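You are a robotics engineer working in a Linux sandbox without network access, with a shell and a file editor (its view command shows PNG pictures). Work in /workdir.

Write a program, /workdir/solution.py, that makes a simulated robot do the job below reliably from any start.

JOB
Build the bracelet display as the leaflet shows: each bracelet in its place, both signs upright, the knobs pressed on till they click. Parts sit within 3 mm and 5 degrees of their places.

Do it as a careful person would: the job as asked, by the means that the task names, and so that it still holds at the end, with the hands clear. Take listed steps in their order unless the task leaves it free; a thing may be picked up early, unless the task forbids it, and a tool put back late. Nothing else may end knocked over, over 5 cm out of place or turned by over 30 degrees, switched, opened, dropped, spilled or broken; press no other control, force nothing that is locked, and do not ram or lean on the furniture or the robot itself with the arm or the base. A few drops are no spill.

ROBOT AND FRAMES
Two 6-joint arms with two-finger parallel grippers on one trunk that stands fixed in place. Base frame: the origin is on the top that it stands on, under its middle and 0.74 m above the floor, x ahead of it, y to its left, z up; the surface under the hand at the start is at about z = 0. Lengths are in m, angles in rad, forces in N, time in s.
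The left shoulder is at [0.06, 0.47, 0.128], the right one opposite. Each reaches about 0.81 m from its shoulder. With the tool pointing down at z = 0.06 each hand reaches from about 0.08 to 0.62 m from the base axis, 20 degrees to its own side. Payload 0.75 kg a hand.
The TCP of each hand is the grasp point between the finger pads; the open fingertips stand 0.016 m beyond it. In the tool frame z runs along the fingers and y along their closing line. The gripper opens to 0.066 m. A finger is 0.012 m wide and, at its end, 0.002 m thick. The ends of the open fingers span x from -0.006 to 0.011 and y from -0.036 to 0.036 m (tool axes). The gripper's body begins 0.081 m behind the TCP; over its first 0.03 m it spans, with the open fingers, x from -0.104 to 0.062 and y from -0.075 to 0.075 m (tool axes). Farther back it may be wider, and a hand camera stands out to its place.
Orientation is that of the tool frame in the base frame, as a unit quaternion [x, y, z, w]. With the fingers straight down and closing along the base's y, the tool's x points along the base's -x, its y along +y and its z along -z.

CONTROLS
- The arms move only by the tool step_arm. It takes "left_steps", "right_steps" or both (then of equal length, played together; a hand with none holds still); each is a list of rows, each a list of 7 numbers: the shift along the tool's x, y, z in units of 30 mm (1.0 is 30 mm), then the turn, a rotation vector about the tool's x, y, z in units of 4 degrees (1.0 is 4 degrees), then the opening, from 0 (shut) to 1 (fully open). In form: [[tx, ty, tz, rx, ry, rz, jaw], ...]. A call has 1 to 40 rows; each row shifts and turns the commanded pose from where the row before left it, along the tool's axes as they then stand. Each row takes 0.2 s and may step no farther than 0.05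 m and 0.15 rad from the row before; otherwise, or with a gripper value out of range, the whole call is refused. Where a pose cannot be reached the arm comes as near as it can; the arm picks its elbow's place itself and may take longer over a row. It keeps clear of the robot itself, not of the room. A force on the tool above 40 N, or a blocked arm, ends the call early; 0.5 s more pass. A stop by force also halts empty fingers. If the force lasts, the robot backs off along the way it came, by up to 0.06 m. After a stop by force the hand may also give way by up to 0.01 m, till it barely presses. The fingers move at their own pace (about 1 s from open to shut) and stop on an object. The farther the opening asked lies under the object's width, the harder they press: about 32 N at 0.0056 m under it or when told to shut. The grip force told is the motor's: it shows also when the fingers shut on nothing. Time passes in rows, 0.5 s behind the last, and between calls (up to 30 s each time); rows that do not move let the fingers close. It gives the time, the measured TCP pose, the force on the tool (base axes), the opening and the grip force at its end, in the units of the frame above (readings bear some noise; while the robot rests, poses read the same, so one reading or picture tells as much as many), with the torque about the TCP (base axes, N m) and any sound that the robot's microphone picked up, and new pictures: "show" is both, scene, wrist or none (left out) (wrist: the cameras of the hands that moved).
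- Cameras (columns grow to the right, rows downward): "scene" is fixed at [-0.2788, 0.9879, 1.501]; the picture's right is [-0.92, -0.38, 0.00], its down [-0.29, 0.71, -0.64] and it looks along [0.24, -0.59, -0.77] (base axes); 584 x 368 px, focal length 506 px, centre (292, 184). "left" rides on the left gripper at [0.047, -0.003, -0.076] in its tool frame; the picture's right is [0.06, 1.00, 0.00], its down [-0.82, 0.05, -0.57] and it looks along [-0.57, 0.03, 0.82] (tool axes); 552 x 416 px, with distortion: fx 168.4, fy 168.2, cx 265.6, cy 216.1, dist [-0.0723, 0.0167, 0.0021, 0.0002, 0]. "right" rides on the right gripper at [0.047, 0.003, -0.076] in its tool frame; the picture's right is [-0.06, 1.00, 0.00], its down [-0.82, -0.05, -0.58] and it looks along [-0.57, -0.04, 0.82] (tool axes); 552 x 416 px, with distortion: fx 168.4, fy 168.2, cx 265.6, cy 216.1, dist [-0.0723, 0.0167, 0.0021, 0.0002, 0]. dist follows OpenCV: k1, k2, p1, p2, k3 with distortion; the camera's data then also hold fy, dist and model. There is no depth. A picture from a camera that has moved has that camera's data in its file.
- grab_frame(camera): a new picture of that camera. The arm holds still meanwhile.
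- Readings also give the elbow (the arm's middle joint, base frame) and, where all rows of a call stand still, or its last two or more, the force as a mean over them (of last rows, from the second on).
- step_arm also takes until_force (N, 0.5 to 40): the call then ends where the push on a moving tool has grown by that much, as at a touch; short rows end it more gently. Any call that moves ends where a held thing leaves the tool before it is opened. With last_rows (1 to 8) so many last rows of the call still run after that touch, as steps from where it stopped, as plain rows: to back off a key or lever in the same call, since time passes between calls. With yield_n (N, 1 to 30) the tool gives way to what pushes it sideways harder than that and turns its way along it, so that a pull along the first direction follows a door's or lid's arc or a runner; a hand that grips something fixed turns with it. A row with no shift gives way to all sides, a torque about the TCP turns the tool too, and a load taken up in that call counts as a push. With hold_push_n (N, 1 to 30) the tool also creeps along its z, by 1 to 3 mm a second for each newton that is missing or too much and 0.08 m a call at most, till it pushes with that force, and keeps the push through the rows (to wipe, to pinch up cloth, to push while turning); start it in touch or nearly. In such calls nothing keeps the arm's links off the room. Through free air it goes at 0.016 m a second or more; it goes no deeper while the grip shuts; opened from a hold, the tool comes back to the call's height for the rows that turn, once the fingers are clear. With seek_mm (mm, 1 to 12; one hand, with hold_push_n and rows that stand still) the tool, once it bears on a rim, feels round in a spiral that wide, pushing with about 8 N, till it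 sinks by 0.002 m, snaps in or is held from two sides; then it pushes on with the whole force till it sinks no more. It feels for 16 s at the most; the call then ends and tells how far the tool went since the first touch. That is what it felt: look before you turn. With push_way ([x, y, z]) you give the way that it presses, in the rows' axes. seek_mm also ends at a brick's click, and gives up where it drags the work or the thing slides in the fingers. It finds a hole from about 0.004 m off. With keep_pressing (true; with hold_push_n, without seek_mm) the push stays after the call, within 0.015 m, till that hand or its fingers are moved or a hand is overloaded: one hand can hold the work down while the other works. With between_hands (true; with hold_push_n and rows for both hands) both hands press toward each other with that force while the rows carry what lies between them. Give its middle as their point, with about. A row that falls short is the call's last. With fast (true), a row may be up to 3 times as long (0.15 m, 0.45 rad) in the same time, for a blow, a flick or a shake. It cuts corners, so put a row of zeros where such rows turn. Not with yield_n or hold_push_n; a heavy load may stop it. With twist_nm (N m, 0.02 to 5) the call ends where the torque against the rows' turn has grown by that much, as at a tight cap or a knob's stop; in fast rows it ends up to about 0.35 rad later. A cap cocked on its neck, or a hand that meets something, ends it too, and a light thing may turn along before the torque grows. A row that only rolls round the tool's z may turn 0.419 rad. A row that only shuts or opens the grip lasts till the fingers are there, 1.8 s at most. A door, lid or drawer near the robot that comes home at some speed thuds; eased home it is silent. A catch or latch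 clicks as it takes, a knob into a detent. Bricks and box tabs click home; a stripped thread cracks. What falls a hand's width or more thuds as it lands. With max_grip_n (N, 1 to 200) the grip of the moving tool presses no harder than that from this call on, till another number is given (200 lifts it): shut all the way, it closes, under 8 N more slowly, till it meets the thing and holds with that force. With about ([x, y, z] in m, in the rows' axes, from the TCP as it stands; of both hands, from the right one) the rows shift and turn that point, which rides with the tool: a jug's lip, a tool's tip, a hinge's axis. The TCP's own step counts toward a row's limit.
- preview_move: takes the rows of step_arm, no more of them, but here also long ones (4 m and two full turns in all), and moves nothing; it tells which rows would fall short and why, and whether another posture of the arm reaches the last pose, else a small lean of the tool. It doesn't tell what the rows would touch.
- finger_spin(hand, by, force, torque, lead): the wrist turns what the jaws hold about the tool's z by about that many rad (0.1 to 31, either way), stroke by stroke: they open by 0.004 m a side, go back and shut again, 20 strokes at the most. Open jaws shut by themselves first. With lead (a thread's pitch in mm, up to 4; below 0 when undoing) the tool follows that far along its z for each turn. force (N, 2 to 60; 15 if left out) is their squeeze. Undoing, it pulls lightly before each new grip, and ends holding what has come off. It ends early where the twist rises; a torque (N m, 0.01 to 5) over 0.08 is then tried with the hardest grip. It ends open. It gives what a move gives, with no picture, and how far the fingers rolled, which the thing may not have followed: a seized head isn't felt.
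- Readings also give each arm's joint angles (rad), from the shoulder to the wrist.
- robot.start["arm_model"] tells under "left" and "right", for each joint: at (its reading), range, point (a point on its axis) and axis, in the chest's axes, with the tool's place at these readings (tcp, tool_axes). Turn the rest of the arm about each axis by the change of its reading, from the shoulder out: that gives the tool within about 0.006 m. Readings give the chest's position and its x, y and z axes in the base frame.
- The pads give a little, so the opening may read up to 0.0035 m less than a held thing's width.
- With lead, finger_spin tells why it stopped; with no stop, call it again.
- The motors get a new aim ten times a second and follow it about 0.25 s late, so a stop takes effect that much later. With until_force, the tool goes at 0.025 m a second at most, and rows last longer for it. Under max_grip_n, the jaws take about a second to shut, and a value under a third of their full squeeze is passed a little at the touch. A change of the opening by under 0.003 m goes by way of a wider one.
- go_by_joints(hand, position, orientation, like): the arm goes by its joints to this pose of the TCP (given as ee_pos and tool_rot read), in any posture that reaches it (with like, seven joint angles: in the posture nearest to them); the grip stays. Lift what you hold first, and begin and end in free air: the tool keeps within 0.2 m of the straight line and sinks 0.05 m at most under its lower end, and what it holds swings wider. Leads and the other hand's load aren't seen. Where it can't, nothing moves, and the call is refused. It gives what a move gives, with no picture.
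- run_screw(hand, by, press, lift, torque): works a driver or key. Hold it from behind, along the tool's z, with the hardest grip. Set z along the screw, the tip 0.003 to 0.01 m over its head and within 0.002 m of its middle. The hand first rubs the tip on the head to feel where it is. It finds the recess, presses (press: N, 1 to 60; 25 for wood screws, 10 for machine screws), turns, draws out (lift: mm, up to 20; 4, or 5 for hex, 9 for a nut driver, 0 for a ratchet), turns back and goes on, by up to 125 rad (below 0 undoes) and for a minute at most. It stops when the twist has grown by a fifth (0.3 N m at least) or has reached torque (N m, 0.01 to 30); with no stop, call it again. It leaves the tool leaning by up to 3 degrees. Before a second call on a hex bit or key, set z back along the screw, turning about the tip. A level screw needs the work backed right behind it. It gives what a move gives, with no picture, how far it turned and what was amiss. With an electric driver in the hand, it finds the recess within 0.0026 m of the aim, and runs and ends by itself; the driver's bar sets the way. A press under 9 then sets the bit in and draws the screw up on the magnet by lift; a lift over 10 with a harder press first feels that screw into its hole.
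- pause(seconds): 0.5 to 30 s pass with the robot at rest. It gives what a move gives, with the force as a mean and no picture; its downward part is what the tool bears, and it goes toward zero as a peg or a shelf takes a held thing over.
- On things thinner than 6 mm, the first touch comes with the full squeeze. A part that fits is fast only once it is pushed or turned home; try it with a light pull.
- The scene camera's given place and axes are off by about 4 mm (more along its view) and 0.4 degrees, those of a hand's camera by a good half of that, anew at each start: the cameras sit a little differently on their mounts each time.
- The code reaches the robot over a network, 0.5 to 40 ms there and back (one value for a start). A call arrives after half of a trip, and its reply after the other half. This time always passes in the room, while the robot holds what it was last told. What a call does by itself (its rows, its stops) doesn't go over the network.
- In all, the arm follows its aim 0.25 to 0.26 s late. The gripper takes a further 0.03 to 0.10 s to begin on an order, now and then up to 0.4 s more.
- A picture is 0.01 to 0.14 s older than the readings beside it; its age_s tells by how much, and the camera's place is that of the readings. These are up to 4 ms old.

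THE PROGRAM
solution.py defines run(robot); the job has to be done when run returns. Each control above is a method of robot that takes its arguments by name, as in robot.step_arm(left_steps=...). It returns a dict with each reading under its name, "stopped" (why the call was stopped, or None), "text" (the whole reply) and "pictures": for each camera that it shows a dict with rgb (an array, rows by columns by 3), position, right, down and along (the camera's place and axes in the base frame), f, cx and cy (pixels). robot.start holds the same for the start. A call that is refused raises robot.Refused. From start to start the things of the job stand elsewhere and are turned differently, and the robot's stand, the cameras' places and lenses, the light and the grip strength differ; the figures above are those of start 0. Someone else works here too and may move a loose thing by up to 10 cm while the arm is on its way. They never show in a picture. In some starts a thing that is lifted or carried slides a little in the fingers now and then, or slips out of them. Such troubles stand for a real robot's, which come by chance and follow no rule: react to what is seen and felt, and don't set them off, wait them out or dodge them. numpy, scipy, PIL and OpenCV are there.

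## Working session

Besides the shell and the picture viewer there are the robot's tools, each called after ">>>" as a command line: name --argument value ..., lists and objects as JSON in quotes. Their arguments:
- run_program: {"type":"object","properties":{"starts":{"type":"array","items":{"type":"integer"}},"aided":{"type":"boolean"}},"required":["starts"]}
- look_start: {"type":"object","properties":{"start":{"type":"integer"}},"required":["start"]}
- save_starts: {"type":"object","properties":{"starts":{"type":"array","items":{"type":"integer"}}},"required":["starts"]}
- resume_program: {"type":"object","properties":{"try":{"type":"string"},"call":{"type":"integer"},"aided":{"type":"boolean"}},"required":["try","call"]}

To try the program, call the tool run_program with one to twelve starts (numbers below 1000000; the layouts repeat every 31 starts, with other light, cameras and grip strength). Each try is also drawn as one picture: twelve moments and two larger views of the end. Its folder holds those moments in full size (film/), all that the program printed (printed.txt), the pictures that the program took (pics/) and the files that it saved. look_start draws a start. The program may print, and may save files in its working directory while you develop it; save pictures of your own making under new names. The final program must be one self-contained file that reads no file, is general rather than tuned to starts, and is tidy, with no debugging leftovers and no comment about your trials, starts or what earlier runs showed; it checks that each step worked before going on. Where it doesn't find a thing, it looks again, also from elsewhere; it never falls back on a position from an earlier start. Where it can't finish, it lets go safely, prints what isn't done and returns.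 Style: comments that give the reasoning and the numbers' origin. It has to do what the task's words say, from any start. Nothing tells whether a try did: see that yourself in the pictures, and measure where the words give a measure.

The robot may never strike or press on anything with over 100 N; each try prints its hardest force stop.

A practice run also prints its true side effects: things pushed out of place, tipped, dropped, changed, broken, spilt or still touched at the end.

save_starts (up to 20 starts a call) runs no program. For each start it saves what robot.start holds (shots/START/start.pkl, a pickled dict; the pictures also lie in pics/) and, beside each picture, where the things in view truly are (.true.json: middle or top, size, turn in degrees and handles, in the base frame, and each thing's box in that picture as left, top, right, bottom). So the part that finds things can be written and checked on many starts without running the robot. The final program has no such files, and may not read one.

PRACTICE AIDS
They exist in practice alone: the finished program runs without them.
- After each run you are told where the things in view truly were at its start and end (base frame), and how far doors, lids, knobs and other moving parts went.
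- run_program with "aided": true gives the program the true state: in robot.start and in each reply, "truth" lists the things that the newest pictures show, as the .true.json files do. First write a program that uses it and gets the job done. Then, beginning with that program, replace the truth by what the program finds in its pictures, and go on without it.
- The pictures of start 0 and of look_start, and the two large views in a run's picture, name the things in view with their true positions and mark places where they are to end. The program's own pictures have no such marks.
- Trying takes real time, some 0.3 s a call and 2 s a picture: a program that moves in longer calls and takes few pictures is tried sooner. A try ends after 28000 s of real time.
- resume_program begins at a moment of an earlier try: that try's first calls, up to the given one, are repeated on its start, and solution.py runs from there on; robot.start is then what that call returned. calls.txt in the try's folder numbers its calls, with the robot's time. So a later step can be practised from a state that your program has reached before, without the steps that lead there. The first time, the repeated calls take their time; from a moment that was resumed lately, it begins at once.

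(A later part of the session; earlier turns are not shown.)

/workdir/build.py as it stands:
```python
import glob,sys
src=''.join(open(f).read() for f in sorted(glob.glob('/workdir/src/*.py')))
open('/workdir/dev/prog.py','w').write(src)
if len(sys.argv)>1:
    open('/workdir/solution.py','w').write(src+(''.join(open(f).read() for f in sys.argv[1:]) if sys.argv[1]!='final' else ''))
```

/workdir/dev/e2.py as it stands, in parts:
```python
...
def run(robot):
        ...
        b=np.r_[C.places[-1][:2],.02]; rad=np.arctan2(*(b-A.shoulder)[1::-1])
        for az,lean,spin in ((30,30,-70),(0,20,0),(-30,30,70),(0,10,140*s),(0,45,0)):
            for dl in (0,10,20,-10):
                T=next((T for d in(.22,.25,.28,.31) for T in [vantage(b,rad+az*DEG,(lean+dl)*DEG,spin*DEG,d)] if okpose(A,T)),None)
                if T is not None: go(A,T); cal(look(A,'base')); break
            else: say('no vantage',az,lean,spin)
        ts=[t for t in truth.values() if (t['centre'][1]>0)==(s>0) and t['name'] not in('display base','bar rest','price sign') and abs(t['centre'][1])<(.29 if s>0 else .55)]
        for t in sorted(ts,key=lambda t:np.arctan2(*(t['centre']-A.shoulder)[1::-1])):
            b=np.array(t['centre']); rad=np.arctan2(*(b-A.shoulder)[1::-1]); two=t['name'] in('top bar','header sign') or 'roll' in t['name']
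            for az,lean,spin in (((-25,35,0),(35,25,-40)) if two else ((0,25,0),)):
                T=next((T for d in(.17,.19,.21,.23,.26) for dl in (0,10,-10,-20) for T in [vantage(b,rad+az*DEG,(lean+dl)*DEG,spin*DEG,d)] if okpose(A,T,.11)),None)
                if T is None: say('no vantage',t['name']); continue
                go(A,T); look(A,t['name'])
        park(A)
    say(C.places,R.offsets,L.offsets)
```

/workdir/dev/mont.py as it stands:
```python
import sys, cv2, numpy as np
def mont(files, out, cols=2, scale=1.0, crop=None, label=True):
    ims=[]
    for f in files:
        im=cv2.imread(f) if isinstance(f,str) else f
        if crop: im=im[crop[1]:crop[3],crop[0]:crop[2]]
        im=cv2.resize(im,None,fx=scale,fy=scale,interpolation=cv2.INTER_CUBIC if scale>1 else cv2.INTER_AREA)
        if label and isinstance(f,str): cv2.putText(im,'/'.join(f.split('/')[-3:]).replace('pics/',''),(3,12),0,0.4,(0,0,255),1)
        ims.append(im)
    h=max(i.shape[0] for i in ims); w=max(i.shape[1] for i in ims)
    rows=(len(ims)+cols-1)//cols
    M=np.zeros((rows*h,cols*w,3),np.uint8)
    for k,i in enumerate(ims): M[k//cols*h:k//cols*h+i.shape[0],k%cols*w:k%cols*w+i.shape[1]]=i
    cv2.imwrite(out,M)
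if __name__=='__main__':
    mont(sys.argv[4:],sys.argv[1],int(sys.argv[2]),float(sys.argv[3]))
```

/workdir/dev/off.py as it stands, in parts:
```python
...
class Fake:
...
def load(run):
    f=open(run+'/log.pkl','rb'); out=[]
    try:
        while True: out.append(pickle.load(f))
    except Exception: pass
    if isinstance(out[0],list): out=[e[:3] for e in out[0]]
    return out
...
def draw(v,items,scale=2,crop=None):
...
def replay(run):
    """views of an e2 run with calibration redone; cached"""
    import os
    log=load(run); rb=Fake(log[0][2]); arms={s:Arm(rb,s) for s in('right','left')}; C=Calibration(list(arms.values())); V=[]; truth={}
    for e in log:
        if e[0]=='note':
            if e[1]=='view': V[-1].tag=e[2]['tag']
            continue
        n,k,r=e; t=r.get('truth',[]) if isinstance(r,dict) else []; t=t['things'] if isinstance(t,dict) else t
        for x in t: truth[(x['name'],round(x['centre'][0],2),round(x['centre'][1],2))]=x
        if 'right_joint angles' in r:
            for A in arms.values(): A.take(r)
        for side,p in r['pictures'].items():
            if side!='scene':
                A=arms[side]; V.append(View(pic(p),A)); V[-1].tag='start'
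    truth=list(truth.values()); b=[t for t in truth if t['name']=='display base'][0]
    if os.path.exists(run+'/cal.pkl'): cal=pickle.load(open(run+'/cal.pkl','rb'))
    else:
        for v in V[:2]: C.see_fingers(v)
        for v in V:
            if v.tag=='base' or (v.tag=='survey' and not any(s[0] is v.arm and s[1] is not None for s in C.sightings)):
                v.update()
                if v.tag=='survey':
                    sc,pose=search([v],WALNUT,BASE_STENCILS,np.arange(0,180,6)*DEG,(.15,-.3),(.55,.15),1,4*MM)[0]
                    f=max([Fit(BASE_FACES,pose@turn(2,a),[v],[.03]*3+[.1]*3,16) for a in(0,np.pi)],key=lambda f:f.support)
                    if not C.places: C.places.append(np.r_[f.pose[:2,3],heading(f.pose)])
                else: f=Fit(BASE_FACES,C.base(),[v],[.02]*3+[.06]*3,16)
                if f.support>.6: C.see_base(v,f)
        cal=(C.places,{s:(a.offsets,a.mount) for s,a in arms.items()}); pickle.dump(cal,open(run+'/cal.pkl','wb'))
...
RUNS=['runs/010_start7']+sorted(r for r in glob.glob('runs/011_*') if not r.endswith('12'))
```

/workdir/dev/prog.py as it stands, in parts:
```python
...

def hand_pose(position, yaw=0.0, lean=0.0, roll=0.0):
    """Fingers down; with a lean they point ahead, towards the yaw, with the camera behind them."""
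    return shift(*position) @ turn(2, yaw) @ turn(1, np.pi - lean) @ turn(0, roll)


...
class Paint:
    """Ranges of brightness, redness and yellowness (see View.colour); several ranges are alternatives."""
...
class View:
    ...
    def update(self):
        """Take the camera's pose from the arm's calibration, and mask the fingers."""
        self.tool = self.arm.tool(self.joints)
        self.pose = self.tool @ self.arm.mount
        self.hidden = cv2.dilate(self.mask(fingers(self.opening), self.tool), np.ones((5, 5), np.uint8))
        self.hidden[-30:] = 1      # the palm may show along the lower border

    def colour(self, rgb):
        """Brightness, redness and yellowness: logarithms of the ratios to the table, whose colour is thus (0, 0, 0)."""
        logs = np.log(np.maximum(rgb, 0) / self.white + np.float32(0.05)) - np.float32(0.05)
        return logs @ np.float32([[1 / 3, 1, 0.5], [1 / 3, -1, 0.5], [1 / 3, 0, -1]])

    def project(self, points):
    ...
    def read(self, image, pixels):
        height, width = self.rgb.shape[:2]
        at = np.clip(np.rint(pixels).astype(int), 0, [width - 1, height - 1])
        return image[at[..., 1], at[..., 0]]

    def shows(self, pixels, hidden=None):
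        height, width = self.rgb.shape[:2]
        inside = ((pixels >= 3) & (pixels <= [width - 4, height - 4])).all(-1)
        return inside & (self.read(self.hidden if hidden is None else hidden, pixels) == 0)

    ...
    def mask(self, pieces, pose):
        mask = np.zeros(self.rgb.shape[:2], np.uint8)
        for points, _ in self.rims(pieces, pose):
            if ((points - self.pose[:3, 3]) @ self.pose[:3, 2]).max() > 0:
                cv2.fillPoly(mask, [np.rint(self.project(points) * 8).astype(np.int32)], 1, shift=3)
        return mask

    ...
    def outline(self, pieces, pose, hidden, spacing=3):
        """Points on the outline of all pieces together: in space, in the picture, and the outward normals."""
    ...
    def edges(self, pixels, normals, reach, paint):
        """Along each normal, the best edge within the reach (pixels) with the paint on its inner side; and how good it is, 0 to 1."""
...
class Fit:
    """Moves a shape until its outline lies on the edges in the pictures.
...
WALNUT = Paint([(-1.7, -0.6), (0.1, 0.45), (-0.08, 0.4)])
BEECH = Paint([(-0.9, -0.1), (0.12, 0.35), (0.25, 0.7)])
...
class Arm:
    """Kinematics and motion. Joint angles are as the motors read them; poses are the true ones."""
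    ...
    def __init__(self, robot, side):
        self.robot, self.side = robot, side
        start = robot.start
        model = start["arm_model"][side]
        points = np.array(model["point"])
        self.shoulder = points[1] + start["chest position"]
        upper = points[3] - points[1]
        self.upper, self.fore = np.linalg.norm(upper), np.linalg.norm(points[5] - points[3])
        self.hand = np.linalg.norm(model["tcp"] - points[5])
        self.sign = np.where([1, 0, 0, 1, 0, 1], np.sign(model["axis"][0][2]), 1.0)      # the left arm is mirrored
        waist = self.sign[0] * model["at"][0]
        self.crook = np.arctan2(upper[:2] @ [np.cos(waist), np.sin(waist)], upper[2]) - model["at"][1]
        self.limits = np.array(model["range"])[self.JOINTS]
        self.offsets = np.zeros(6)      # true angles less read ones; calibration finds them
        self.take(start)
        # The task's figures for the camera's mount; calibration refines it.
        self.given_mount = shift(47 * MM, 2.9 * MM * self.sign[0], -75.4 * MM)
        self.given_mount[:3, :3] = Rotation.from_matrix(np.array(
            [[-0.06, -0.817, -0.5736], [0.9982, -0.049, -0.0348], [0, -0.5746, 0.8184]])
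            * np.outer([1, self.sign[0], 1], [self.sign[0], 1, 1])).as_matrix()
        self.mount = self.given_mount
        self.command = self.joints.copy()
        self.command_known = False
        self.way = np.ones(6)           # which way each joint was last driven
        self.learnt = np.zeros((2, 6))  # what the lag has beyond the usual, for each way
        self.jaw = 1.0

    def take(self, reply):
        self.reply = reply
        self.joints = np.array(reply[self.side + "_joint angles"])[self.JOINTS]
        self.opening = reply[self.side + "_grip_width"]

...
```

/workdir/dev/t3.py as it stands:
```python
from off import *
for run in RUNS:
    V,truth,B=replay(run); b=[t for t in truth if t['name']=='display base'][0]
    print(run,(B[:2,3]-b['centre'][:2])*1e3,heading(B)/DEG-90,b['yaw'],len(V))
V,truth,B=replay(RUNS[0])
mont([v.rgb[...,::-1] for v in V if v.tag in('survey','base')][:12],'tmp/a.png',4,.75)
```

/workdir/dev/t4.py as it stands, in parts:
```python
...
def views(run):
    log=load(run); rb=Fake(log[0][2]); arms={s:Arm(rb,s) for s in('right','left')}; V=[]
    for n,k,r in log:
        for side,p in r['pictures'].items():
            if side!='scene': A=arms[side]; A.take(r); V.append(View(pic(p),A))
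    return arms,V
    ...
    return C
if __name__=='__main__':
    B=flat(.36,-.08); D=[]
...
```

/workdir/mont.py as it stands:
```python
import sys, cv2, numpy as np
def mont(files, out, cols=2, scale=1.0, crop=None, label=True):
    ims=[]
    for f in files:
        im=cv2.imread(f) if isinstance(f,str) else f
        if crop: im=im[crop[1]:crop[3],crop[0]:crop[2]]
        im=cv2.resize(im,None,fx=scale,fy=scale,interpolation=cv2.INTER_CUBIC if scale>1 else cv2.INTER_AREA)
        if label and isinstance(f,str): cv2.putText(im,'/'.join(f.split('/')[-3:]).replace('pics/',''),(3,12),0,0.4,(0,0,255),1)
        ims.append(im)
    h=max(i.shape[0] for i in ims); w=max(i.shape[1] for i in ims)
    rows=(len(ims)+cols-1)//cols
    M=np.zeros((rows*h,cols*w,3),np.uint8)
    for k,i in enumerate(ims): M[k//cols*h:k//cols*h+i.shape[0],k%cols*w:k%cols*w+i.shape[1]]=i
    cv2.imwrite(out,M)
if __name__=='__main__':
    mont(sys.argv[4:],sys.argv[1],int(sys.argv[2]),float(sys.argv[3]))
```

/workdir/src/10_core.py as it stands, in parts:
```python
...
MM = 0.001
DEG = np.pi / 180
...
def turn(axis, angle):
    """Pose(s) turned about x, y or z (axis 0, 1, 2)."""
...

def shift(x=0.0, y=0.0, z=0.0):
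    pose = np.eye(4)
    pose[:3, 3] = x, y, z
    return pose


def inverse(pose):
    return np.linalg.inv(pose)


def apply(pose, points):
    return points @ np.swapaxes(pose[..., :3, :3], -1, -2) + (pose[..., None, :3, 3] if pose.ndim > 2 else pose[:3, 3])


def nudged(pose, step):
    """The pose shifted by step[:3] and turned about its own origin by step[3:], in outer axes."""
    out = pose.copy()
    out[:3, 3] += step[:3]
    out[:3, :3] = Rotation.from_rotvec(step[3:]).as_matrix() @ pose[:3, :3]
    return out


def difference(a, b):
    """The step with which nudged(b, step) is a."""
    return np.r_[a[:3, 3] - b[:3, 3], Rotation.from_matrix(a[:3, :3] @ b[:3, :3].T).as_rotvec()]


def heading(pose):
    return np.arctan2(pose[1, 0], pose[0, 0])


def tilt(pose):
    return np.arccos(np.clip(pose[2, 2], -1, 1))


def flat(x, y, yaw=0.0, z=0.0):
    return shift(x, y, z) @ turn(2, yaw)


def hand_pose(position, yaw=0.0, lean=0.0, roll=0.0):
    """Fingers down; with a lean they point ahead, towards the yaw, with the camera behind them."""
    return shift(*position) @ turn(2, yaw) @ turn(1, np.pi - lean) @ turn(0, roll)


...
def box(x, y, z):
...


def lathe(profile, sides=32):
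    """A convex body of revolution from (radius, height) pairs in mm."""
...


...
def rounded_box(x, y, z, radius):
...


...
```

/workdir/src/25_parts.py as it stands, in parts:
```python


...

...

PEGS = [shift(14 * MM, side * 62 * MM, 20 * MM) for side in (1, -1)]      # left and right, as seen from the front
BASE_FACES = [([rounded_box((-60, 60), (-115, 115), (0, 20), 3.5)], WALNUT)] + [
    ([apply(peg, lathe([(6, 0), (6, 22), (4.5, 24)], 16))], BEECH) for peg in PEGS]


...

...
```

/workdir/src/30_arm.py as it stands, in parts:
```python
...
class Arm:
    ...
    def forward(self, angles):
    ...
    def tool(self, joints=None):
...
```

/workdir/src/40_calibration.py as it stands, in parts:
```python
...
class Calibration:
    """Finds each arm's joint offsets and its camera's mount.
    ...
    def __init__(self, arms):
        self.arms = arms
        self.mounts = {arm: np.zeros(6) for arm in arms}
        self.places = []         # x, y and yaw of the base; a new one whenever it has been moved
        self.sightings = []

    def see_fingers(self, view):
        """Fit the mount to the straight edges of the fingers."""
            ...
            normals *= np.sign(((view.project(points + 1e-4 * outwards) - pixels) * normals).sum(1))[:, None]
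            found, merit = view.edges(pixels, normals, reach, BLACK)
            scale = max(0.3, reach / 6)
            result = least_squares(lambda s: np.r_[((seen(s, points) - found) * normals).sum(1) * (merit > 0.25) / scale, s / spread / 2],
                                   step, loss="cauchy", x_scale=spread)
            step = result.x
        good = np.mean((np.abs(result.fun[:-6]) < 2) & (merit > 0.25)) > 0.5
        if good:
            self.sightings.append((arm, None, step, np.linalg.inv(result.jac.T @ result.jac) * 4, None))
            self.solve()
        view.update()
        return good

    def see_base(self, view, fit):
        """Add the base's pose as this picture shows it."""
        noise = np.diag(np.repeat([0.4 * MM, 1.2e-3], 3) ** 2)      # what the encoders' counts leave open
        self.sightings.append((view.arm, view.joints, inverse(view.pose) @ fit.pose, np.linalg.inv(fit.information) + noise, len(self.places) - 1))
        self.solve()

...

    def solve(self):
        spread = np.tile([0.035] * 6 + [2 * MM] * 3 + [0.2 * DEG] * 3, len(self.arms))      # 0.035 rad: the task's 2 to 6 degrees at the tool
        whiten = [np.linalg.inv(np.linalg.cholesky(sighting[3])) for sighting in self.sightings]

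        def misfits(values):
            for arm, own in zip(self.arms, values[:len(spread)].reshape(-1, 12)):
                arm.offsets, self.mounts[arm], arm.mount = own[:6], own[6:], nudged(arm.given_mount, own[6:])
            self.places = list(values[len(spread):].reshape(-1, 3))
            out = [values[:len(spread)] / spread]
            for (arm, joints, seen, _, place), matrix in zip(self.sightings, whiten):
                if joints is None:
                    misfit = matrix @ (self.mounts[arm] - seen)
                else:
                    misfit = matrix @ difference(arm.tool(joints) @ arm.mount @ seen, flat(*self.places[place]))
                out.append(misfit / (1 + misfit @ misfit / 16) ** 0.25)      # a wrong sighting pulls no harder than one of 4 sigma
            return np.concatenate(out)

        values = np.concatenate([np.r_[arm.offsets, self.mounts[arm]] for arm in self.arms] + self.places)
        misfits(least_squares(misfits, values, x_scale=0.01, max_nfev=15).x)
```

```bash
cd /workdir && python3 - <<'E'
s=open('src/40_calibration.py').read()
i=s.index('    def solve(self):')
s=s[:i]+'''    def solve(self):
        # The task's 2 to 6 degrees at the tool come mostly from the two rolling joints of the wrist.
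        spread = np.tile([0.02, 0.01, 0.01, 0.04, 0.02, 0.04] + [2 * MM] * 3 + [0.2 * DEG] * 3, len(self.arms))
        values = np.concatenate([np.r_[arm.offsets, self.mounts[arm]] for arm in self.arms] + self.places)
        prior = np.diag(np.r_[spread ** -2, np.full(3 * len(self.places), 1e-9)])
        nudges = np.vstack([np.zeros(len(values)), 1e-6 * np.eye(len(values))])
        for _ in range(6):
            matrix, pull = prior.copy(), -prior @ values
            for arm, joints, seen, weight, place in self.sightings:
                own = (values + nudges)[:, 12 * self.arms.index(arm):][:, :12]
                if joints is None:
                    misfits = own[:, 6:] - seen
                else:
                    base = flat(*(values + nudges)[:, len(spread) + 3 * place:][:, :3].T)
                    misfits = difference(arm.forward(joints + own[:, :6]) @ nudged(arm.given_mount, own[:, 6:]) @ seen, base)
                slopes = (misfits[1:] - misfits[0]) / 1e-6
                weight = weight / np.sqrt(1 + misfits[0] @ weight @ misfits[0] / 16)      # no sighting pulls harder than one of 4 sigma
                matrix += slopes @ weight @ slopes.T
                pull -= slopes @ weight @ misfits[0]
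            values = values + np.linalg.solve(matrix, pull)
        for arm, own in zip(self.arms, values[:len(spread)].reshape(-1, 12)):
            arm.offsets, self.mounts[arm], arm.mount = own[:6], own[6:], nudged(arm.given_mount, own[6:])
        self.places = list(values[len(spread):].reshape(-1, 3))
'''
s=s.replace("np.linalg.inv(result.jac.T @ result.jac) * 4, None))","result.jac.T @ result.jac / 4, None))")
s=s.replace("""        self.sightings.append((view.arm, view.joints, inverse(view.pose) @ fit.pose, np.linalg.inv(fit.information) + noise, len(self.places) - 1))""",
"""        weight = np.linalg.inv(np.linalg.inv(fit.information) + noise)
        self.sightings.append((view.arm, view.joints, inverse(view.pose) @ fit.pose, weight, len(self.places) - 1))""")
open('src/40_calibration.py','w').write(s)
s=open('src/10_core.py').read()
i=s.index('def shift('); j=s.index('def hand_pose(')
s=s[:i]+'''def shift(x=0.0, y=0.0, z=0.0):
    pose = np.tile(np.eye(4), np.broadcast(x, y, z).shape + (1, 1))
    pose[..., 0, 3], pose[..., 1, 3], pose[..., 2, 3] = x, y, z
    return pose


def inverse(pose):
    return np.linalg.inv(pose)


def apply(pose, points):
    """Points moved by a pose; of several poses, each moves all the points."""
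    place = pose[..., :3, 3]
    return points @ np.swapaxes(pose[..., :3, :3], -1, -2) + (place[..., None, :] if np.ndim(points) > 1 and pose.ndim > 2 else place)


def nudged(pose, step):
    """The pose shifted by step[:3] and turned about its own origin by step[3:], in outer axes."""
    out = shift(*np.moveaxis(pose[..., :3, 3] + step[..., :3], -1, 0))
    out[..., :3, :3] = Rotation.from_rotvec(step[..., 3:]).as_matrix() @ pose[..., :3, :3]
    return out


def difference(a, b):
    """The step with which nudged(b, step) is a."""
    turned = Rotation.from_matrix(a[..., :3, :3] @ np.swapaxes(b[..., :3, :3], -1, -2))
    return np.concatenate([a[..., :3, 3] - b[..., :3, 3], turned.as_rotvec()], -1)


def heading(pose):
    return np.arctan2(pose[..., 1, 0], pose[..., 0, 0])


def tilt(pose):
    return np.arccos(np.clip(pose[..., 2, 2], -1, 1))


def flat(x, y, yaw=0.0, z=0.0):
    return shift(x, y, z) @ turn(2, yaw)


'''+s[j:]
open('src/10_core.py','w').write(s)
s=open('src/25_parts.py').read()
s=s.replace("rounded_box((-60, 60), (-115, 115), (0, 20), 3.5)","rounded_box((-60, 60), (-115, 115), (0.4, 20.1), 3.5)")
open('src/25_parts.py','w').write(s)
E
python3 build.py
cat > dev/t5.py <<'E'
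from t4 import *
rng=np.random.default_rng(0)
B=flat(.36,-.08); R=[]
for run in ('0','1','2','4','35'):
    arms,V=views('runs/006_start'+run); ref=pickle.load(open(f'tmp/cal{run}.pkl','rb'))
    for s,a in arms.items(): a.offsets,a.mount=ref[s]
    for v in V: v.update()
    fits={v:Fit(BASE_FACES,B,[v],[.02]*3+[.06]*3,4) for v in V[2:]}; poses={v:v.pose for v in V}
    print([np.round(difference(a.tool(q),a.forward(q))[:3]*1e3,1) for a in arms.values() for q in [a.solve(hand_pose([.35,np.sign(a.shoulder[1])*.15,.1]))[0]]])
    for n in (5,8,14):
      for rep in range(3):
        C=Calibration(list(arms.values())); C.solve=lambda:None; C.places=[np.array([.36,-.08,0])]
        for v in V[:2]: C.see_fingers(v)
        for s,a in arms.items():
            for v in rng.permutation([v for v in V[2:] if v.arm is a])[:n]: v.pose=poses[v]; C.see_base(v,fits[v])
        del C.solve; C.solve()
        for s,a in arms.items():
            g=np.sign(a.shoulder[1])
            for p in ([.37,-.08,.1],[.5,g*.3,.02],[.1,g*.15,.02],[.2,g*.4,.05]):
                q=a.solve(hand_pose(p,np.arctan2(*(p-a.shoulder)[1::-1]),.3))[0]; d=difference(a.tool(q),a.forward(q+ref[s][0])); R.append([n,np.hypot(*d[:2]),abs(d[2]),np.hypot(*d[3:5]),abs(d[5])])
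R=np.array(R)
for n in (5,8,14): print(n,'xy,z,tilt,yaw',np.percentile(R[R[:,0]==n,1:],[50,95],axis=0)*1e3)
E
time python3 dev/t5.py
```

```text
[array([-2.1, -2.2,  0.6]), array([-2.2,  3.7,  2.5])]
[array([ 1.6,  0.4, -2.4]), array([-0.2, -1. , -2.4])]
[array([ 0.6, -0.4, -1.7]), array([-2.2, -2.5,  0.2])]
[array([ 2.3,  2.2, -2.8]), array([ 1. , -0.2, -0.4])]
[array([ 2. ,  2.2, -2.4]), array([ 0.4, -0.3, -0.5])]
5 xy,z,tilt,yaw [[1.36 0.22 1.6  3.36]
 [4.76 1.29 4.44 9.88]]
8 xy,z,tilt,yaw [[0.9  0.15 1.05 3.1 ]
 [4.45 1.16 2.85 7.86]]
14 xy,z,tilt,yaw [[0.8  0.12 0.88 1.36]
 [4.29 0.89 3.   7.91]]
real	0m31.609s
user	0m29.410s
sys	0m0.332s
```

```bash
cd /workdir && python3 - <<'E'
s=open('src/40_calibration.py').read()
s=s.replace('''        self.sightings = []
''','''        self.evidence = []       # (arm, place, misfit as a function of the arm's values and the base's pose, weight)
        for arm in arms:         # the fingertips lie no more than "some millimetres" from where they are read
            def stray(own, base, arm=arm, joints=arm.joints):
                return (arm.forward(joints + own[:, :6]) - arm.forward(joints))[:, :3, 3]
            self.evidence.append((arm, None, stray, np.eye(3) / (4 * MM) ** 2))
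''')
s=s.replace("self.sightings.append((arm, None, step, result.jac.T @ result.jac / 4, None))","self.evidence.append((arm, None, lambda own, base: own[:, 6:] - step, result.jac.T @ result.jac / 4))")
i=s.index('        noise = np.diag('); j=s.index('        self.solve()\n\n    def base')
s=s[:i]+'''        arm, joints, seen = view.arm, view.joints, inverse(view.pose) @ fit.pose

        def misfit(own, base):
            return difference(arm.forward(joints + own[:, :6]) @ nudged(arm.given_mount, own[:, 6:]) @ seen, base)

        noise = np.diag(np.repeat([0.4 * MM, 1.2e-3], 3) ** 2)      # what the encoders' counts leave open
        self.evidence.append((arm, len(self.places) - 1, misfit, np.linalg.inv(np.linalg.inv(fit.information) + noise)))
'''+s[j:]
i=s.index('            for arm, joints, seen, weight, place in'); j=s.index('                slopes = (misfits')
s=s[:i]+'''            own, places = np.split(values + nudges, [len(spread)], axis=1)
            for arm, place, misfit, weight in self.evidence:
                base = None if place is None else flat(*places[:, 3 * place:3 * place + 3].T)
                misfits = misfit(own[:, 12 * self.arms.index(arm):][:, :12], base)
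'''+s[j:]
s=s.replace("no sighting pulls","no picture pulls")
open('src/40_calibration.py','w').write(s)
s=open('dev/off.py').read()
s=s.replace("any(s[0] is v.arm and s[1] is not None for s in C.sightings)","any(s[0] is v.arm and s[1] is not None for s in C.evidence)")
s=s.replace("C=Calibration(list(arms.values())); V=[]","C=Calibration(list(arms.values())); V=[]")
open('dev/off.py','w').write(s)
E
python3 build.py; rm runs/01*/cal.pkl; python3 dev/t3.py
cat >> dev/off.py <<'E'
def tpose(t,z=None):
    return flat(t['centre'][0],t['centre'][1],t['yaw']*DEG,t['foot_top_z'][0] if z is None else z)
def target(v,truth):
    ts=[t for t in truth if t['name']==v.tag]
    return min(ts,key=lambda t:np.linalg.norm(v.project(np.array(t['centre']))-[265,110]))
def crop(v,p,w,h,scale):
    c=v.project(np.array(p)); im=cv2.getRectSubPix(v.rgb[...,::-1].copy(),(w,h),tuple(map(float,c)))
    return cv2.resize(im,None,fx=scale,fy=scale,interpolation=cv2.INTER_CUBIC)
E
cat > dev/t6.py <<'E'
from off import *
ims=[]
for run in RUNS[:3]:
    V,truth,B=replay(run)
    for name,n in (('display roll',2),('brass knob',1),('header sign',2),('top bar',1)):
        for v in [v for v in V if v.tag==name][:n]:
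            t=target(v,truth); s=5 if 'knob' in name else 1.5 if 'bar' in name else 2.2; ims.append(crop(v,t['centre'],int(275/s),int(310/s),s))
mont(ims,'tmp/a.png',6)
E
python3 dev/t6.py
```

```text
runs/010_start7 [-9.57 -3.58] -107.74673694635058 -107.0 35
runs/011_start10 [1.12 1.05] 1.9059972247591759 1.0 36
runs/011_start17 [-2.23 -3.9 ] -88.60470274174025 -88.0 35
runs/011_start22 [-4.06 -5.86] -89.77236453936625 -89.0 35
runs/011_start27 [ 0.68 -6.61] 84.43042365298012 85.0 35
runs/011_start3 [ 0.89 -4.35] -84.07615260673234 -84.0 35
runs/011_start30 [-5.78 -1.08] -99.14089348233571 -99.0 35
```

View /workdir/tmp/a.png

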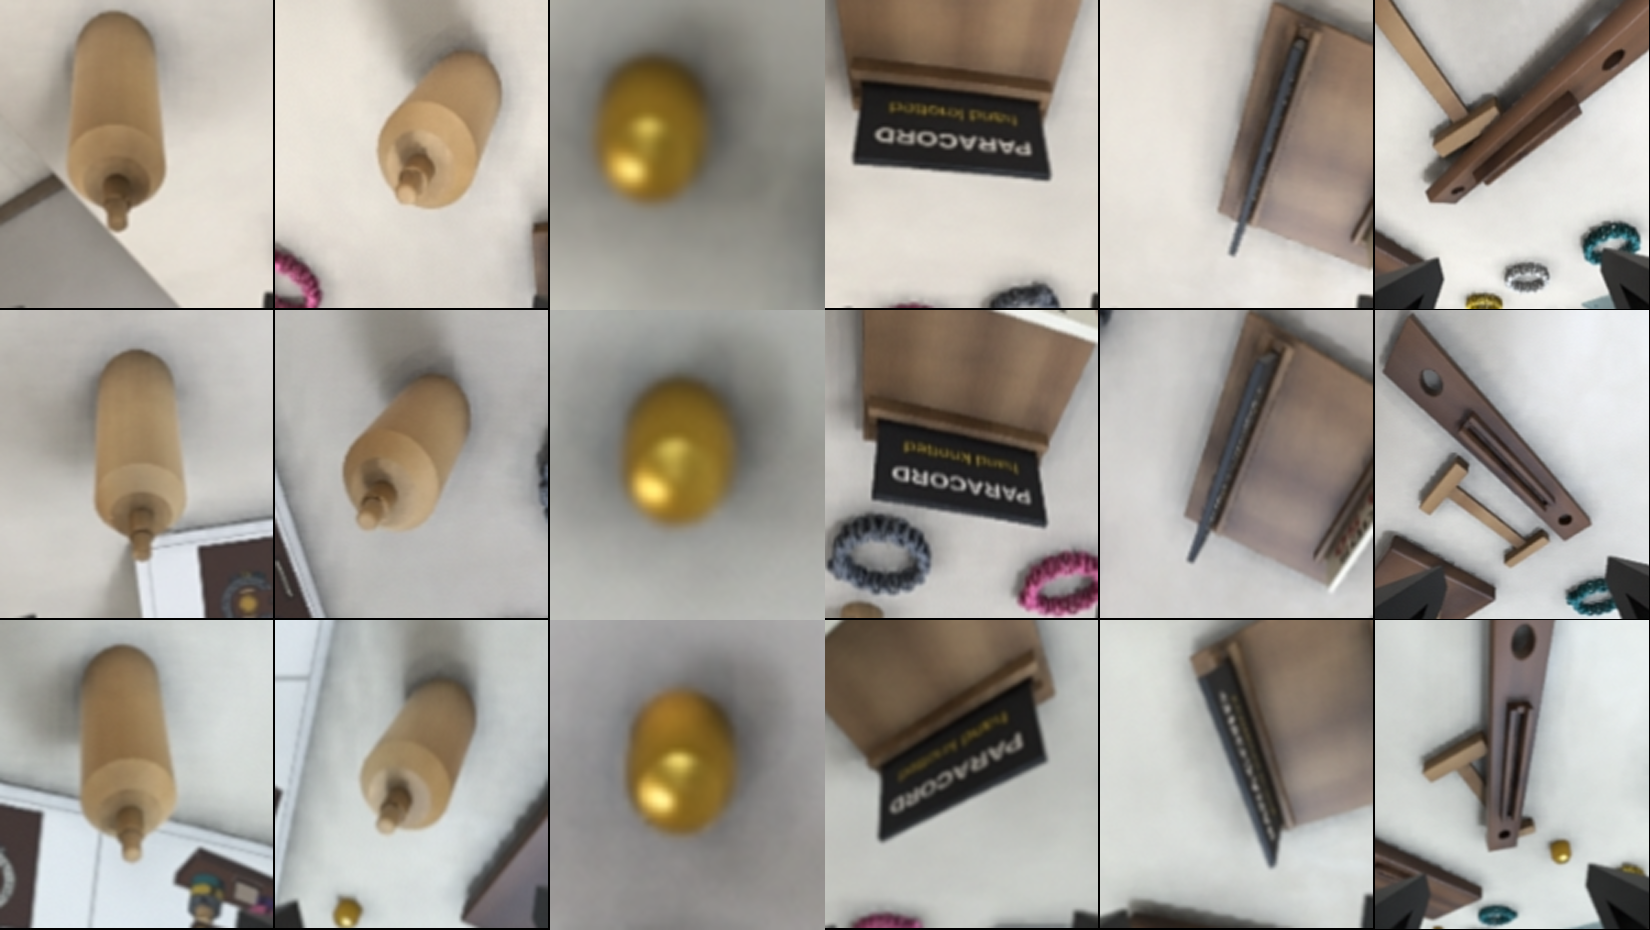

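```bash
cd /workdir && cat > dev/shape.py <<'E'
from off import *
ANY=lambda *r:Paint(*r)
def shapefit(make,p0,items,paint,spread,sig=3,its=4,reach=10):
    """items: list of [views,pose]; make(p)->pieces"""
    p=np.array(p0,float)
    for it in range(its):
        rows=[]; pieces=make(p); sup=[]
        for k,item in enumerate(items):
            f=Fit([(pieces,paint)],item[1],item[0],spread,reach if it==0 else 3); item[1]=f.pose; sup.append(f.support)
            if f.support<.3: continue
            for v in item[0]:
                full=v.mask(pieces,f.pose)
                for i,pc in enumerate(pieces):
                    P,px,n=v.outline([pc],f.pose,v.hidden,2)
                    if not len(P): continue
                    e,m=v.edges(px,n,3,paint); off=((e-px)*n).sum(1)
                    J=np.stack([((v.project(P+1e-5*a)-px)*n).sum(1)/1e-5 for a in np.eye(3)],1); g=np.linalg.norm(J,axis=1); N=J/g[:,None]
                    ok=(m>.3)&v.shows(e)&(v.read(full,px+1.8*n)==0)
                    if ok.any():
                        Pl=apply(inverse(f.pose),P[ok]); Nl=N[ok]@f.pose[:3,:3]
                        rows.append((k,i,Nl,(Nl*Pl).sum(1)+off[ok]/g[ok],g[ok],np.c_[Nl,np.cross(Pl,Nl)]))
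        free=np.array(spread)>2e-4
        def res(x):
            pcs=make(x[:len(p)]); t=x[len(p):].reshape(-1,free.sum())
            return np.concatenate([((N@pcs[i].T).max(1)+A[:,free]@t[k]*1e-3-d)*g for k,i,N,d,g,A in rows]+[(x[:len(p)]-p0)/sig,(t*1e-3/np.array(spread)[free]).ravel()])
        r=least_squares(res,np.r_[p,np.zeros(len(items)*free.sum())],loss='cauchy',f_scale=.5,max_nfev=12); p=r.x[:len(p)]
    print(p.round(1).tolist(),'med px',np.median(abs(r.fun)).round(2),'support',np.round(np.percentile(sup,[0,50]),2))
    return p
def colours(items,pieces,erode=3):
    out=[]
    for views,pose in items:
        for v in views:
            m=cv2.erode(v.mask(pieces,pose),np.ones((erode,erode)))&(v.hidden==0)
            if m.sum()>20: c=v.colour(v.rgb[m>0]); out.append(c[np.random.permutation(len(c))[:300]])
    c=np.vstack(out); print('  colour 3/15/50/85/97',np.percentile(c,[3,15,50,85,97],axis=0).T.round(2).tolist())
DATA=[replay(r) for r in RUNS]
def items(name,tag=None,z=None,near=.3):
    out=[]
    for V,truth,B in DATA:
        b=[t for t in truth if t['name']=='display base'][0]
        for t in truth:
            if t['name']==name:
                vs=[v for v in V if v.tag==(tag or name) and (tag or target(v,truth) is t)]
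                if vs: out.append([vs,shift(*(B[:2,3]-b['centre'][:2]))@tpose(t,z)]); out[-1].append(t); out[-1]=out[-1][:2]; TR.append(t)
    return out
TR=[]
if __name__=='__main__':
    ims=[]
    I=items('display roll'); mk=lambda p:[lathe([(p[0]-p[8],0),(p[0],p[8]),(p[0],p[1]),(p[2],p[3])],48),lathe([(p[4],p[3]),(p[4],p[5])]),lathe([(p[6],p[5]),(p[6],95),(p[7],97)])]
    p=shapefit(mk,[18,66,12,76,4.5,86,3.5,2.5,1],I,BEECH,[.01,.01,1e-4,1e-4,1e-4,1e-4]); colours(I,mk(p))
    print([np.round((i[1][:2,3]-t['centre'][:2])*1e3).tolist() for i,t in zip(I,TR)])
    ims+=[draw(v,[([(mk(p),0)],i[1])],3,(90,110)) for i in I[:3] for v in i[0]]
    I=items('brass knob'); GOLD=Paint([(-1.3,.1),(.08,.4),(.7,2.5)]); mk=lambda p:[lathe([(p[0],0),(p[1],4),(p[2],9),(p[3],14),(p[4],18),(p[5],21)])]
    p=shapefit(mk,[10,11,11,11,10,6],I,GOLD,[.01,.01,1e-4,1e-4,1e-4,1e-4]); colours(I,mk(p))
    ims+=[draw(v,[([(mk(p),0)],i[1])],6,(45,55)) for i in I[:6] for v in i[0]]
    I=items('top bar',z=0)
    for i,t in zip(I,TR[-len(I):]): i[1][2,3]=t['centre'][2]-.0095
    mk=lambda p:[rounded_box((-p[0],p[0]),(-p[1],p[1]),(0,p[2]),max(p[3],.01)),box((-p[4],p[4]),(-p[5],p[5]),(5,p[6]))]
    F=[i for i,t in zip(I,TR[-len(I):]) if t['tilt']==0 and t['centre'][2]<.011]
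    p=shapefit(mk,[82,14,10,1,39.5,7,19],F,WALNUT,[.01,.01,1e-4,1e-4,1e-4,.05]); colours(F,mk(p))
    ims+=[draw(v,[([(mk(p),0)],i[1])],1.5,(180,220)) for i in F[:3] for v in i[0]]
    mont(ims,'tmp/a.png',6)
    print([(t['tilt'],t['foot_top_z']) for t in TR[-len(I):]])
E
time python3 dev/shape.py
```

```text
[17.9, 68.9, 12.3, 76.2, 4.9, 86.3, 3.4, 1.5, -0.0] med px 0.34 support [0.74 0.83]
  colour 3/15/50/85/97 [[-1.04, -0.82, -0.59, -0.4, -0.25], [0.11, 0.14, 0.18, 0.21, 0.24], [0.21, 0.29, 0.35, 0.41, 0.46]]
[[-6.0, -5.0], [-12.0, -2.0], [-0.0, 3.0], [3.0, 0.0], [1.0, -2.0], [-1.0, -5.0], [-1.0, -4.0], [-6.0, -4.0], [6.0, -5.0], [-1.0, -4.0], [2.0, -3.0], [-0.0, -4.0], [-5.0, -1.0], [-7.0, -0.0]]
[10.6, 10.6, 10.6, 10.4, 8.5, 6.3] med px 0.11 support [0.82 1.  ]
  colour 3/15/50/85/97 [[-1.18, -1.03, -0.88, -0.69, -0.2], [0.12, 0.18, 0.23, 0.25, 0.27], [0.47, 0.71, 0.99, 1.09, 1.16]]
[82.7, 14.2, 7.0, 0.0, 39.1, 6.7, 18.3] med px 0.14 support [0.77 0.87]
  colour 3/15/50/85/97 [[-1.85, -1.44, -0.85, -0.64, -0.48], [0.01, 0.06, 0.14, 0.2, 0.26], [-0.08, -0.03, 0.09, 0.19, 0.28]]
[(33, [0.0, 0.031]), (0, [0.0, 0.019]), (14, [0.0, 0.038]), (31, [0.0, 0.031]), (0, [0.0, 0.019]), (0, [0.012, 0.031]), (0, [0.012, 0.031])]
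real	0m13.832s
user	0m17.406s
sys	0m0.395s
```

View /workdir/tmp/a.png

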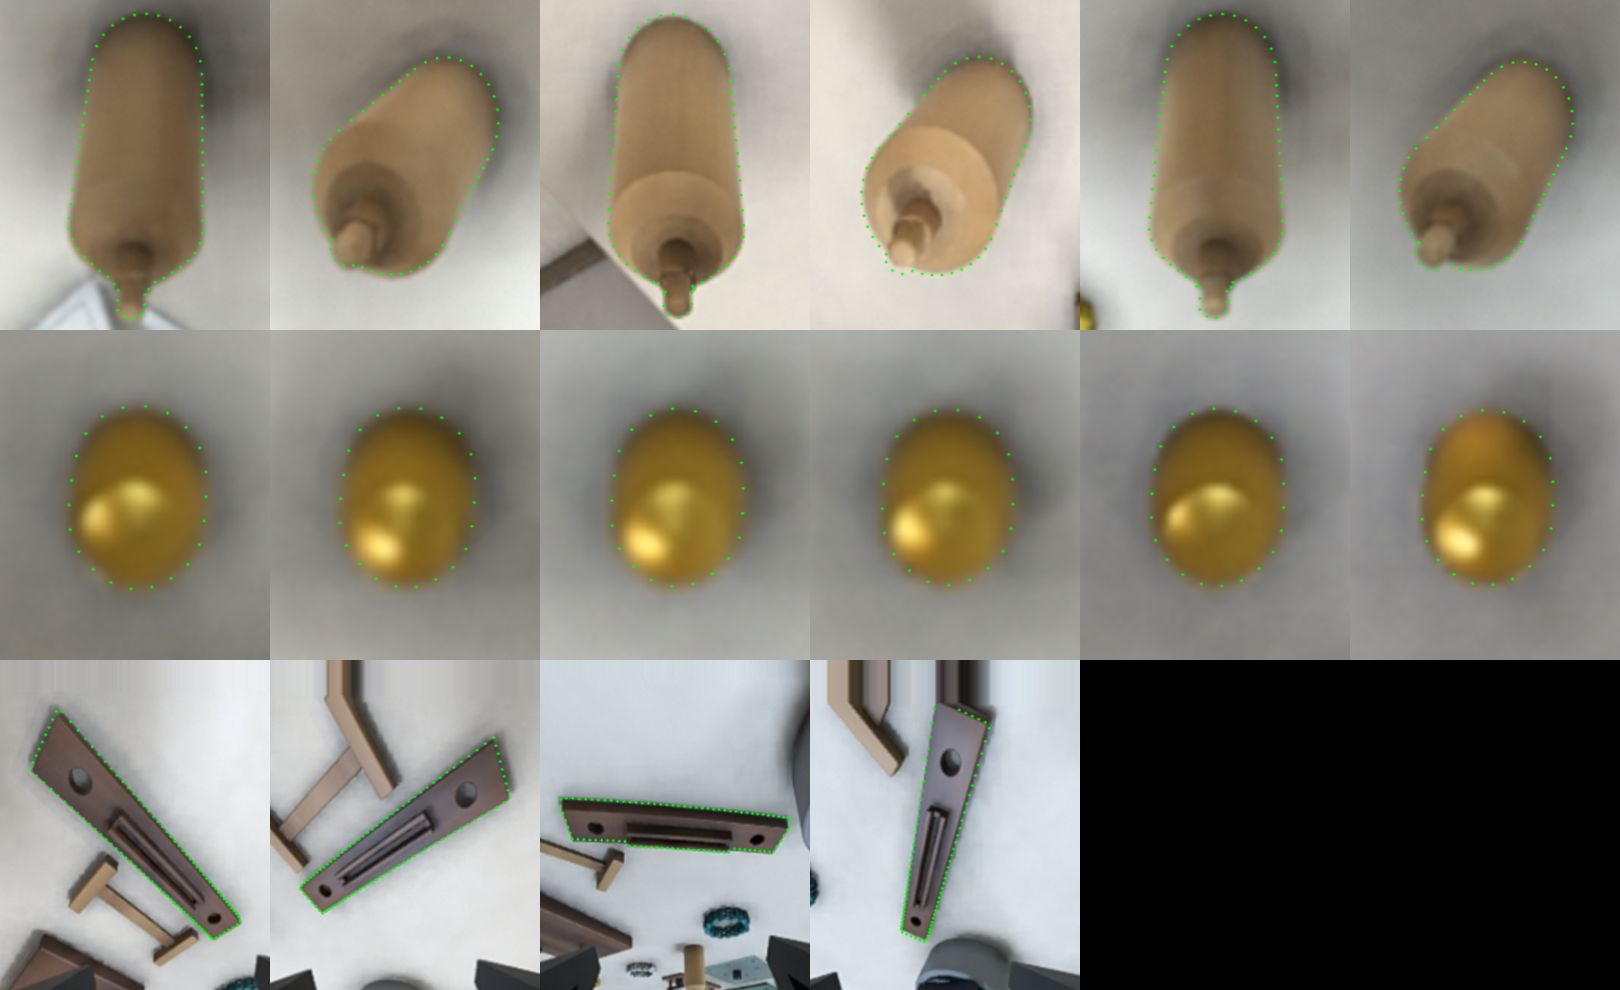

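```bash
cd /workdir && cat > dev/t7.py <<'E'
from off import *
import prog
log=load(RUNS[0]); rb=Fake(log[0][2]); arms={s:Arm(rb,s) for s in('right','left')}; D={s:[] for s in arms}
for e in log:
    if e[0]=='note': continue
    n,k,r=e
    if 'right_joint angles' in r:
        for A in arms.values(): A.take(r)
    for side,p in r['pictures'].items():
        if side=='scene': continue
        A=arms[side]; T=shift(*p['position']); T[:3,:3]=Rotation.from_matrix(np.c_[p['right'],p['down'],p['along']]).as_matrix()
        D[side].append(difference(inverse(A.tool())@T,A.given_mount)*1e3)
for s in D: print(np.mean(D[s],0),np.std(D[s],0),np.abs(D[s]-np.mean(D[s],0)).max(0))
print(log[0][2]['chest position'],arms['right'].shoulder,arms['left'].shoulder)
for run in RUNS[:4]:
    V,truth,B=replay(run); b=[t for t in truth if t['name']=='display base'][0]; arms={v.arm.side:v.arm for v in V}
    C=Calibration(list(arms.values())); C.solve=lambda:None; C.places=[np.r_[B[:2,3],heading(B)]]
    for v in V[:2]: C.see_fingers(v)
    fs=[]
    for v in V[2:]:
        v.update(); f=Fit(BASE_FACES,B,[v],[.02]*3+[.06]*3,4)
        if f.support>.8 and f.shown>50: C.see_base(v,f)
    del C.solve
    def chi(Bb): return np.array([m@w@m for a,pl,fn,w in C.evidence for m in [fn(np.r_[a.offsets,C.mounts[a]][None],Bb)[0]]])
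    C.solve(); c=chi(C.base()); print(run,len(c),(C.places[0][:2]-b['centre'][:2])*1e3,'chi',c.sum().round(),np.median(c).round(1),c[:4],[a.offsets*1e3 for a in arms.values()])
    Bt=flat(*b['centre'][:2],(b['yaw']+90)*DEG); fl=prog.flat; prog.flat=lambda x,y,w:fl(*b['centre'][:2],w); C.solve(); c=chi(C.base()); prog.flat=fl
    print('   fixed chi',c.sum().round(),np.median(c).round(1),c[:4],[a.offsets*1e3 for a in arms.values()],C.places[0][2]/DEG-90,b['yaw'])
E
python3 dev/t7.py
```

```text
[ 0.6   0.07 -0.05  0.17 -1.3  -0.24] [0.46 0.48 0.37 1.49 1.02 1.01] [0.99 0.93 0.82 3.27 2.22 1.66]
[ 0.3  -0.16 -0.2   0.6  -2.02 -1.46] [0.37 0.39 0.24 0.92 1.22 0.81] [0.83 0.79 0.49 2.51 3.03 1.9 ]
[-0.0001, -0.0, 0.128] [ 0.06 -0.47  0.13] [0.06 0.47 0.13]
runs/010_start7 25 [-7.73 -4.29] chi 330.0 8.3 [9.16 0.64 2.89 1.82] [array([  4.63,   3.41,   3.07, -35.69,  50.67,   5.85]), array([ 17.57,   5.14,  -8.92, -21.44,  22.93, -91.36])]
   fixed chi 937.0 17.8 [4.51 1.29 7.02 2.77] [array([ -0.57,  27.55, -27.15, -36.21,  56.  ,  -0.35]), array([  3.92,   6.3 , -10.08, -21.86,  22.45, -97.02])] -107.53373069562747 -107.0
runs/011_start10 28 [-1.03  1.54] chi 240.0 7.5 [0.62 2.49 2.06 0.51] [array([ 14.16,   7.26,  -3.47, -21.05,  -6.39,  14.49]), array([  4.99,   6.3 ,  -3.7 , -30.99,  24.28,  30.28])]
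   fixed chi 271.0 8.3 [0.69 2.   1.83 1.18] [array([ 10.82,   5.82,  -1.6 , -21.37,  -7.02,  13.88]), array([  4.96,  10.68,  -9.52, -30.88,  24.09,  30.  ])] 1.7188834378722646 1.0
runs/011_start17 24 [-1.18 -3.36] chi 197.0 5.8 [2.75 3.49 0.7  2.23] [array([-16.97,  -1.11,   0.5 ,  11.58,  31.78,   7.55]), array([ -3.64,  -2.66,   2.94,  36.28, -22.09, -93.11])]
   fixed chi 278.0 10.2 [1.1  2.4  0.79 3.31] [array([-15.45,   9.15, -11.62,  12.85,  33.99,   4.88]), array([ -7.48,  -8.36,  10.73,  35.35, -22.72, -91.52])] -88.27144305824592 -88.0
runs/011_start22 29 [-2.64 -5.43] chi 229.0 3.6 [5.66 4.26 1.07 0.39] [array([  2.01,   0.02,   4.27, -36.91,  28.25,  55.42]), array([ -4.8 ,   4.64,  -6.12,  43.04,  -7.28, -37.45])]
   fixed chi 686.0 16.2 [2.85 2.55 6.86 0.4 ] [array([  3.02,  16.94, -17.01, -34.44,  33.33,  50.95]), array([-13.22,  -2.94,   4.13,  43.82,  -7.22, -38.96])] -89.39529904170543 -89.0
```

```bash
cd /workdir && cat > dev/t8.py <<'E'
from off import *
for run in ('runs/006_start0',RUNS[0]):
  log=load(run); rb=Fake(log[0][2]); arms={s:Arm(rb,s) for s in('right','left')}; D=[];E=[];Q=[]
  for e in log:
    if e[0]=='note': continue
    n,k,r=e
    if 'right_joint angles' in r:
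        for A in arms.values(): A.take(r)
    for side,p in r['pictures'].items():
        if side!='right': continue
        A=arms[side]; T=shift(*p['position']); T[:3,:3]=Rotation.from_matrix(np.c_[p['right'],p['down'],p['along']]).as_matrix()
        G=shift(*A.reply['right_ee_pos']); G[:3,:3]=Rotation.from_quat(A.reply['right_tool_rot']).as_matrix()
        D.append(difference(inverse(G)@T,A.given_mount)*1e3); E.append(difference(G,A.tool())*1e3); Q.append((A.solve(T@inverse(A.given_mount))[0]-A.joints)*1e3)
  print('cam-ee',np.mean(D,0),np.std(D,0)); print('ee-fk',np.mean(E,0),np.std(E,0)); print('q',np.mean(Q,0),np.std(Q,0)); print(p['position'],p['right'])
  if 'start7' in run: print(np.array(Q)[:8])
E
python3 dev/t8.py; python3 - <<'E'
import pickle,numpy as np
for s in (0,7,22,10):
    st=pickle.load(open(f'/workdir/shots/{s}/start.pkl','rb'))
    print(s,st['chest position'],st['chest axes'],st['arm_model']['right']['point'][:2],st['arm_model']['left']['point'][:2],st['arm_model']['right']['axis'][0])
E
```

```text
cam-ee [ 0.02 -0.46  0.02 -0.36 -0.49 -1.49] [0.78 0.37 0.29 1.21 0.72 0.79]
ee-fk [ 0.17  0.04  0.42  1.06 -0.3  -0.47] [0.3  0.27 0.31 1.15 1.09 1.07]
q [-2.72 -1.08  0.26  0.78  0.08 -3.61] [1.02 1.43 2.17 1.27 2.07 1.12]
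[0.15 0.04 0.34] [-0.98  0.01 -0.17]
cam-ee [ 0.75  0.09 -0.1   0.39 -0.2  -1.25] [0.45 0.39 0.23 0.81 1.07 0.88]
ee-fk [ 0.13 -0.05  0.06  0.44 -0.22 -0.87] [0.26 0.25 0.41 1.26 1.46 1.38]
q [ 1.47 -2.39  2.88 -1.69  0.16  1.86] [3.01 1.55 1.25 1.87 2.55 3.35]
[0.43 0.24 0.2 ] [-0.79  0.52 -0.33]
[[ 1.9  -0.54  3.42 -1.76 -0.58  0.03]
 [ 1.66 -3.8   4.88 -1.64 -2.03  2.5 ]
 [ 4.76 -3.07  1.61 -2.    1.26  4.41]
 [ 0.07 -3.02  4.72 -2.33 -3.82  1.65]
 [-0.63 -0.98  2.1  -0.28  2.19 -0.66]
 [-0.19 -2.78  3.23 -0.19 -3.03  0.62]
 [ 2.32 -1.49  2.25 -3.53  1.15  3.9 ]
 [-0.03 -0.03  2.12 -1.08  1.36 -0.34]]
0 [-0.0001, 0.0001, 0.1278] [[1.0, 0.0, 0.0], [0.0, 1.0, 0.0], [0.0, 0.0, 1.0]] [[0.06, -0.47, -0.048], [0.06, -0.47, 0.0]] [[0.06, 0.47, -0.048], [0.06, 0.47, 0.0]] [0.0, 0.0, 1.0]
7 [-0.0001, -0.0, 0.128] [[1.0, 0.0004, 0.0], [-0.0004, 1.0, 0.0], [0.0, 0.0, 1.0]] [[0.06, -0.47, -0.048], [0.06, -0.47, 0.0]] [[0.06, 0.47, -0.048], [0.06, 0.47, 0.0]] [0.0, 0.0, 1.0]
22 [0.0001, -0.0, 0.1279] [[1.0, 0.0, 0.0], [0.0, 1.0, 0.0], [0.0, 0.0, 1.0]] [[0.06, -0.47, -0.048], [0.06, -0.47, 0.0]] [[0.06, 0.47, -0.048], [0.06, 0.47, 0.0]] [0.0, 0.0, 1.0]
10 [0.0001, 0.0001, 0.1282] [[1.0, 0.0004, 0.0], [-0.0004, 1.0, 0.0], [0.0, 0.0, 1.0]] [[0.06, -0.47, -0.048], [0.06, -0.47, 0.0]] [[0.06, 0.47, -0.048], [0.06, 0.47, 0.0]] [0.0, 0.0, 1.0]
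```

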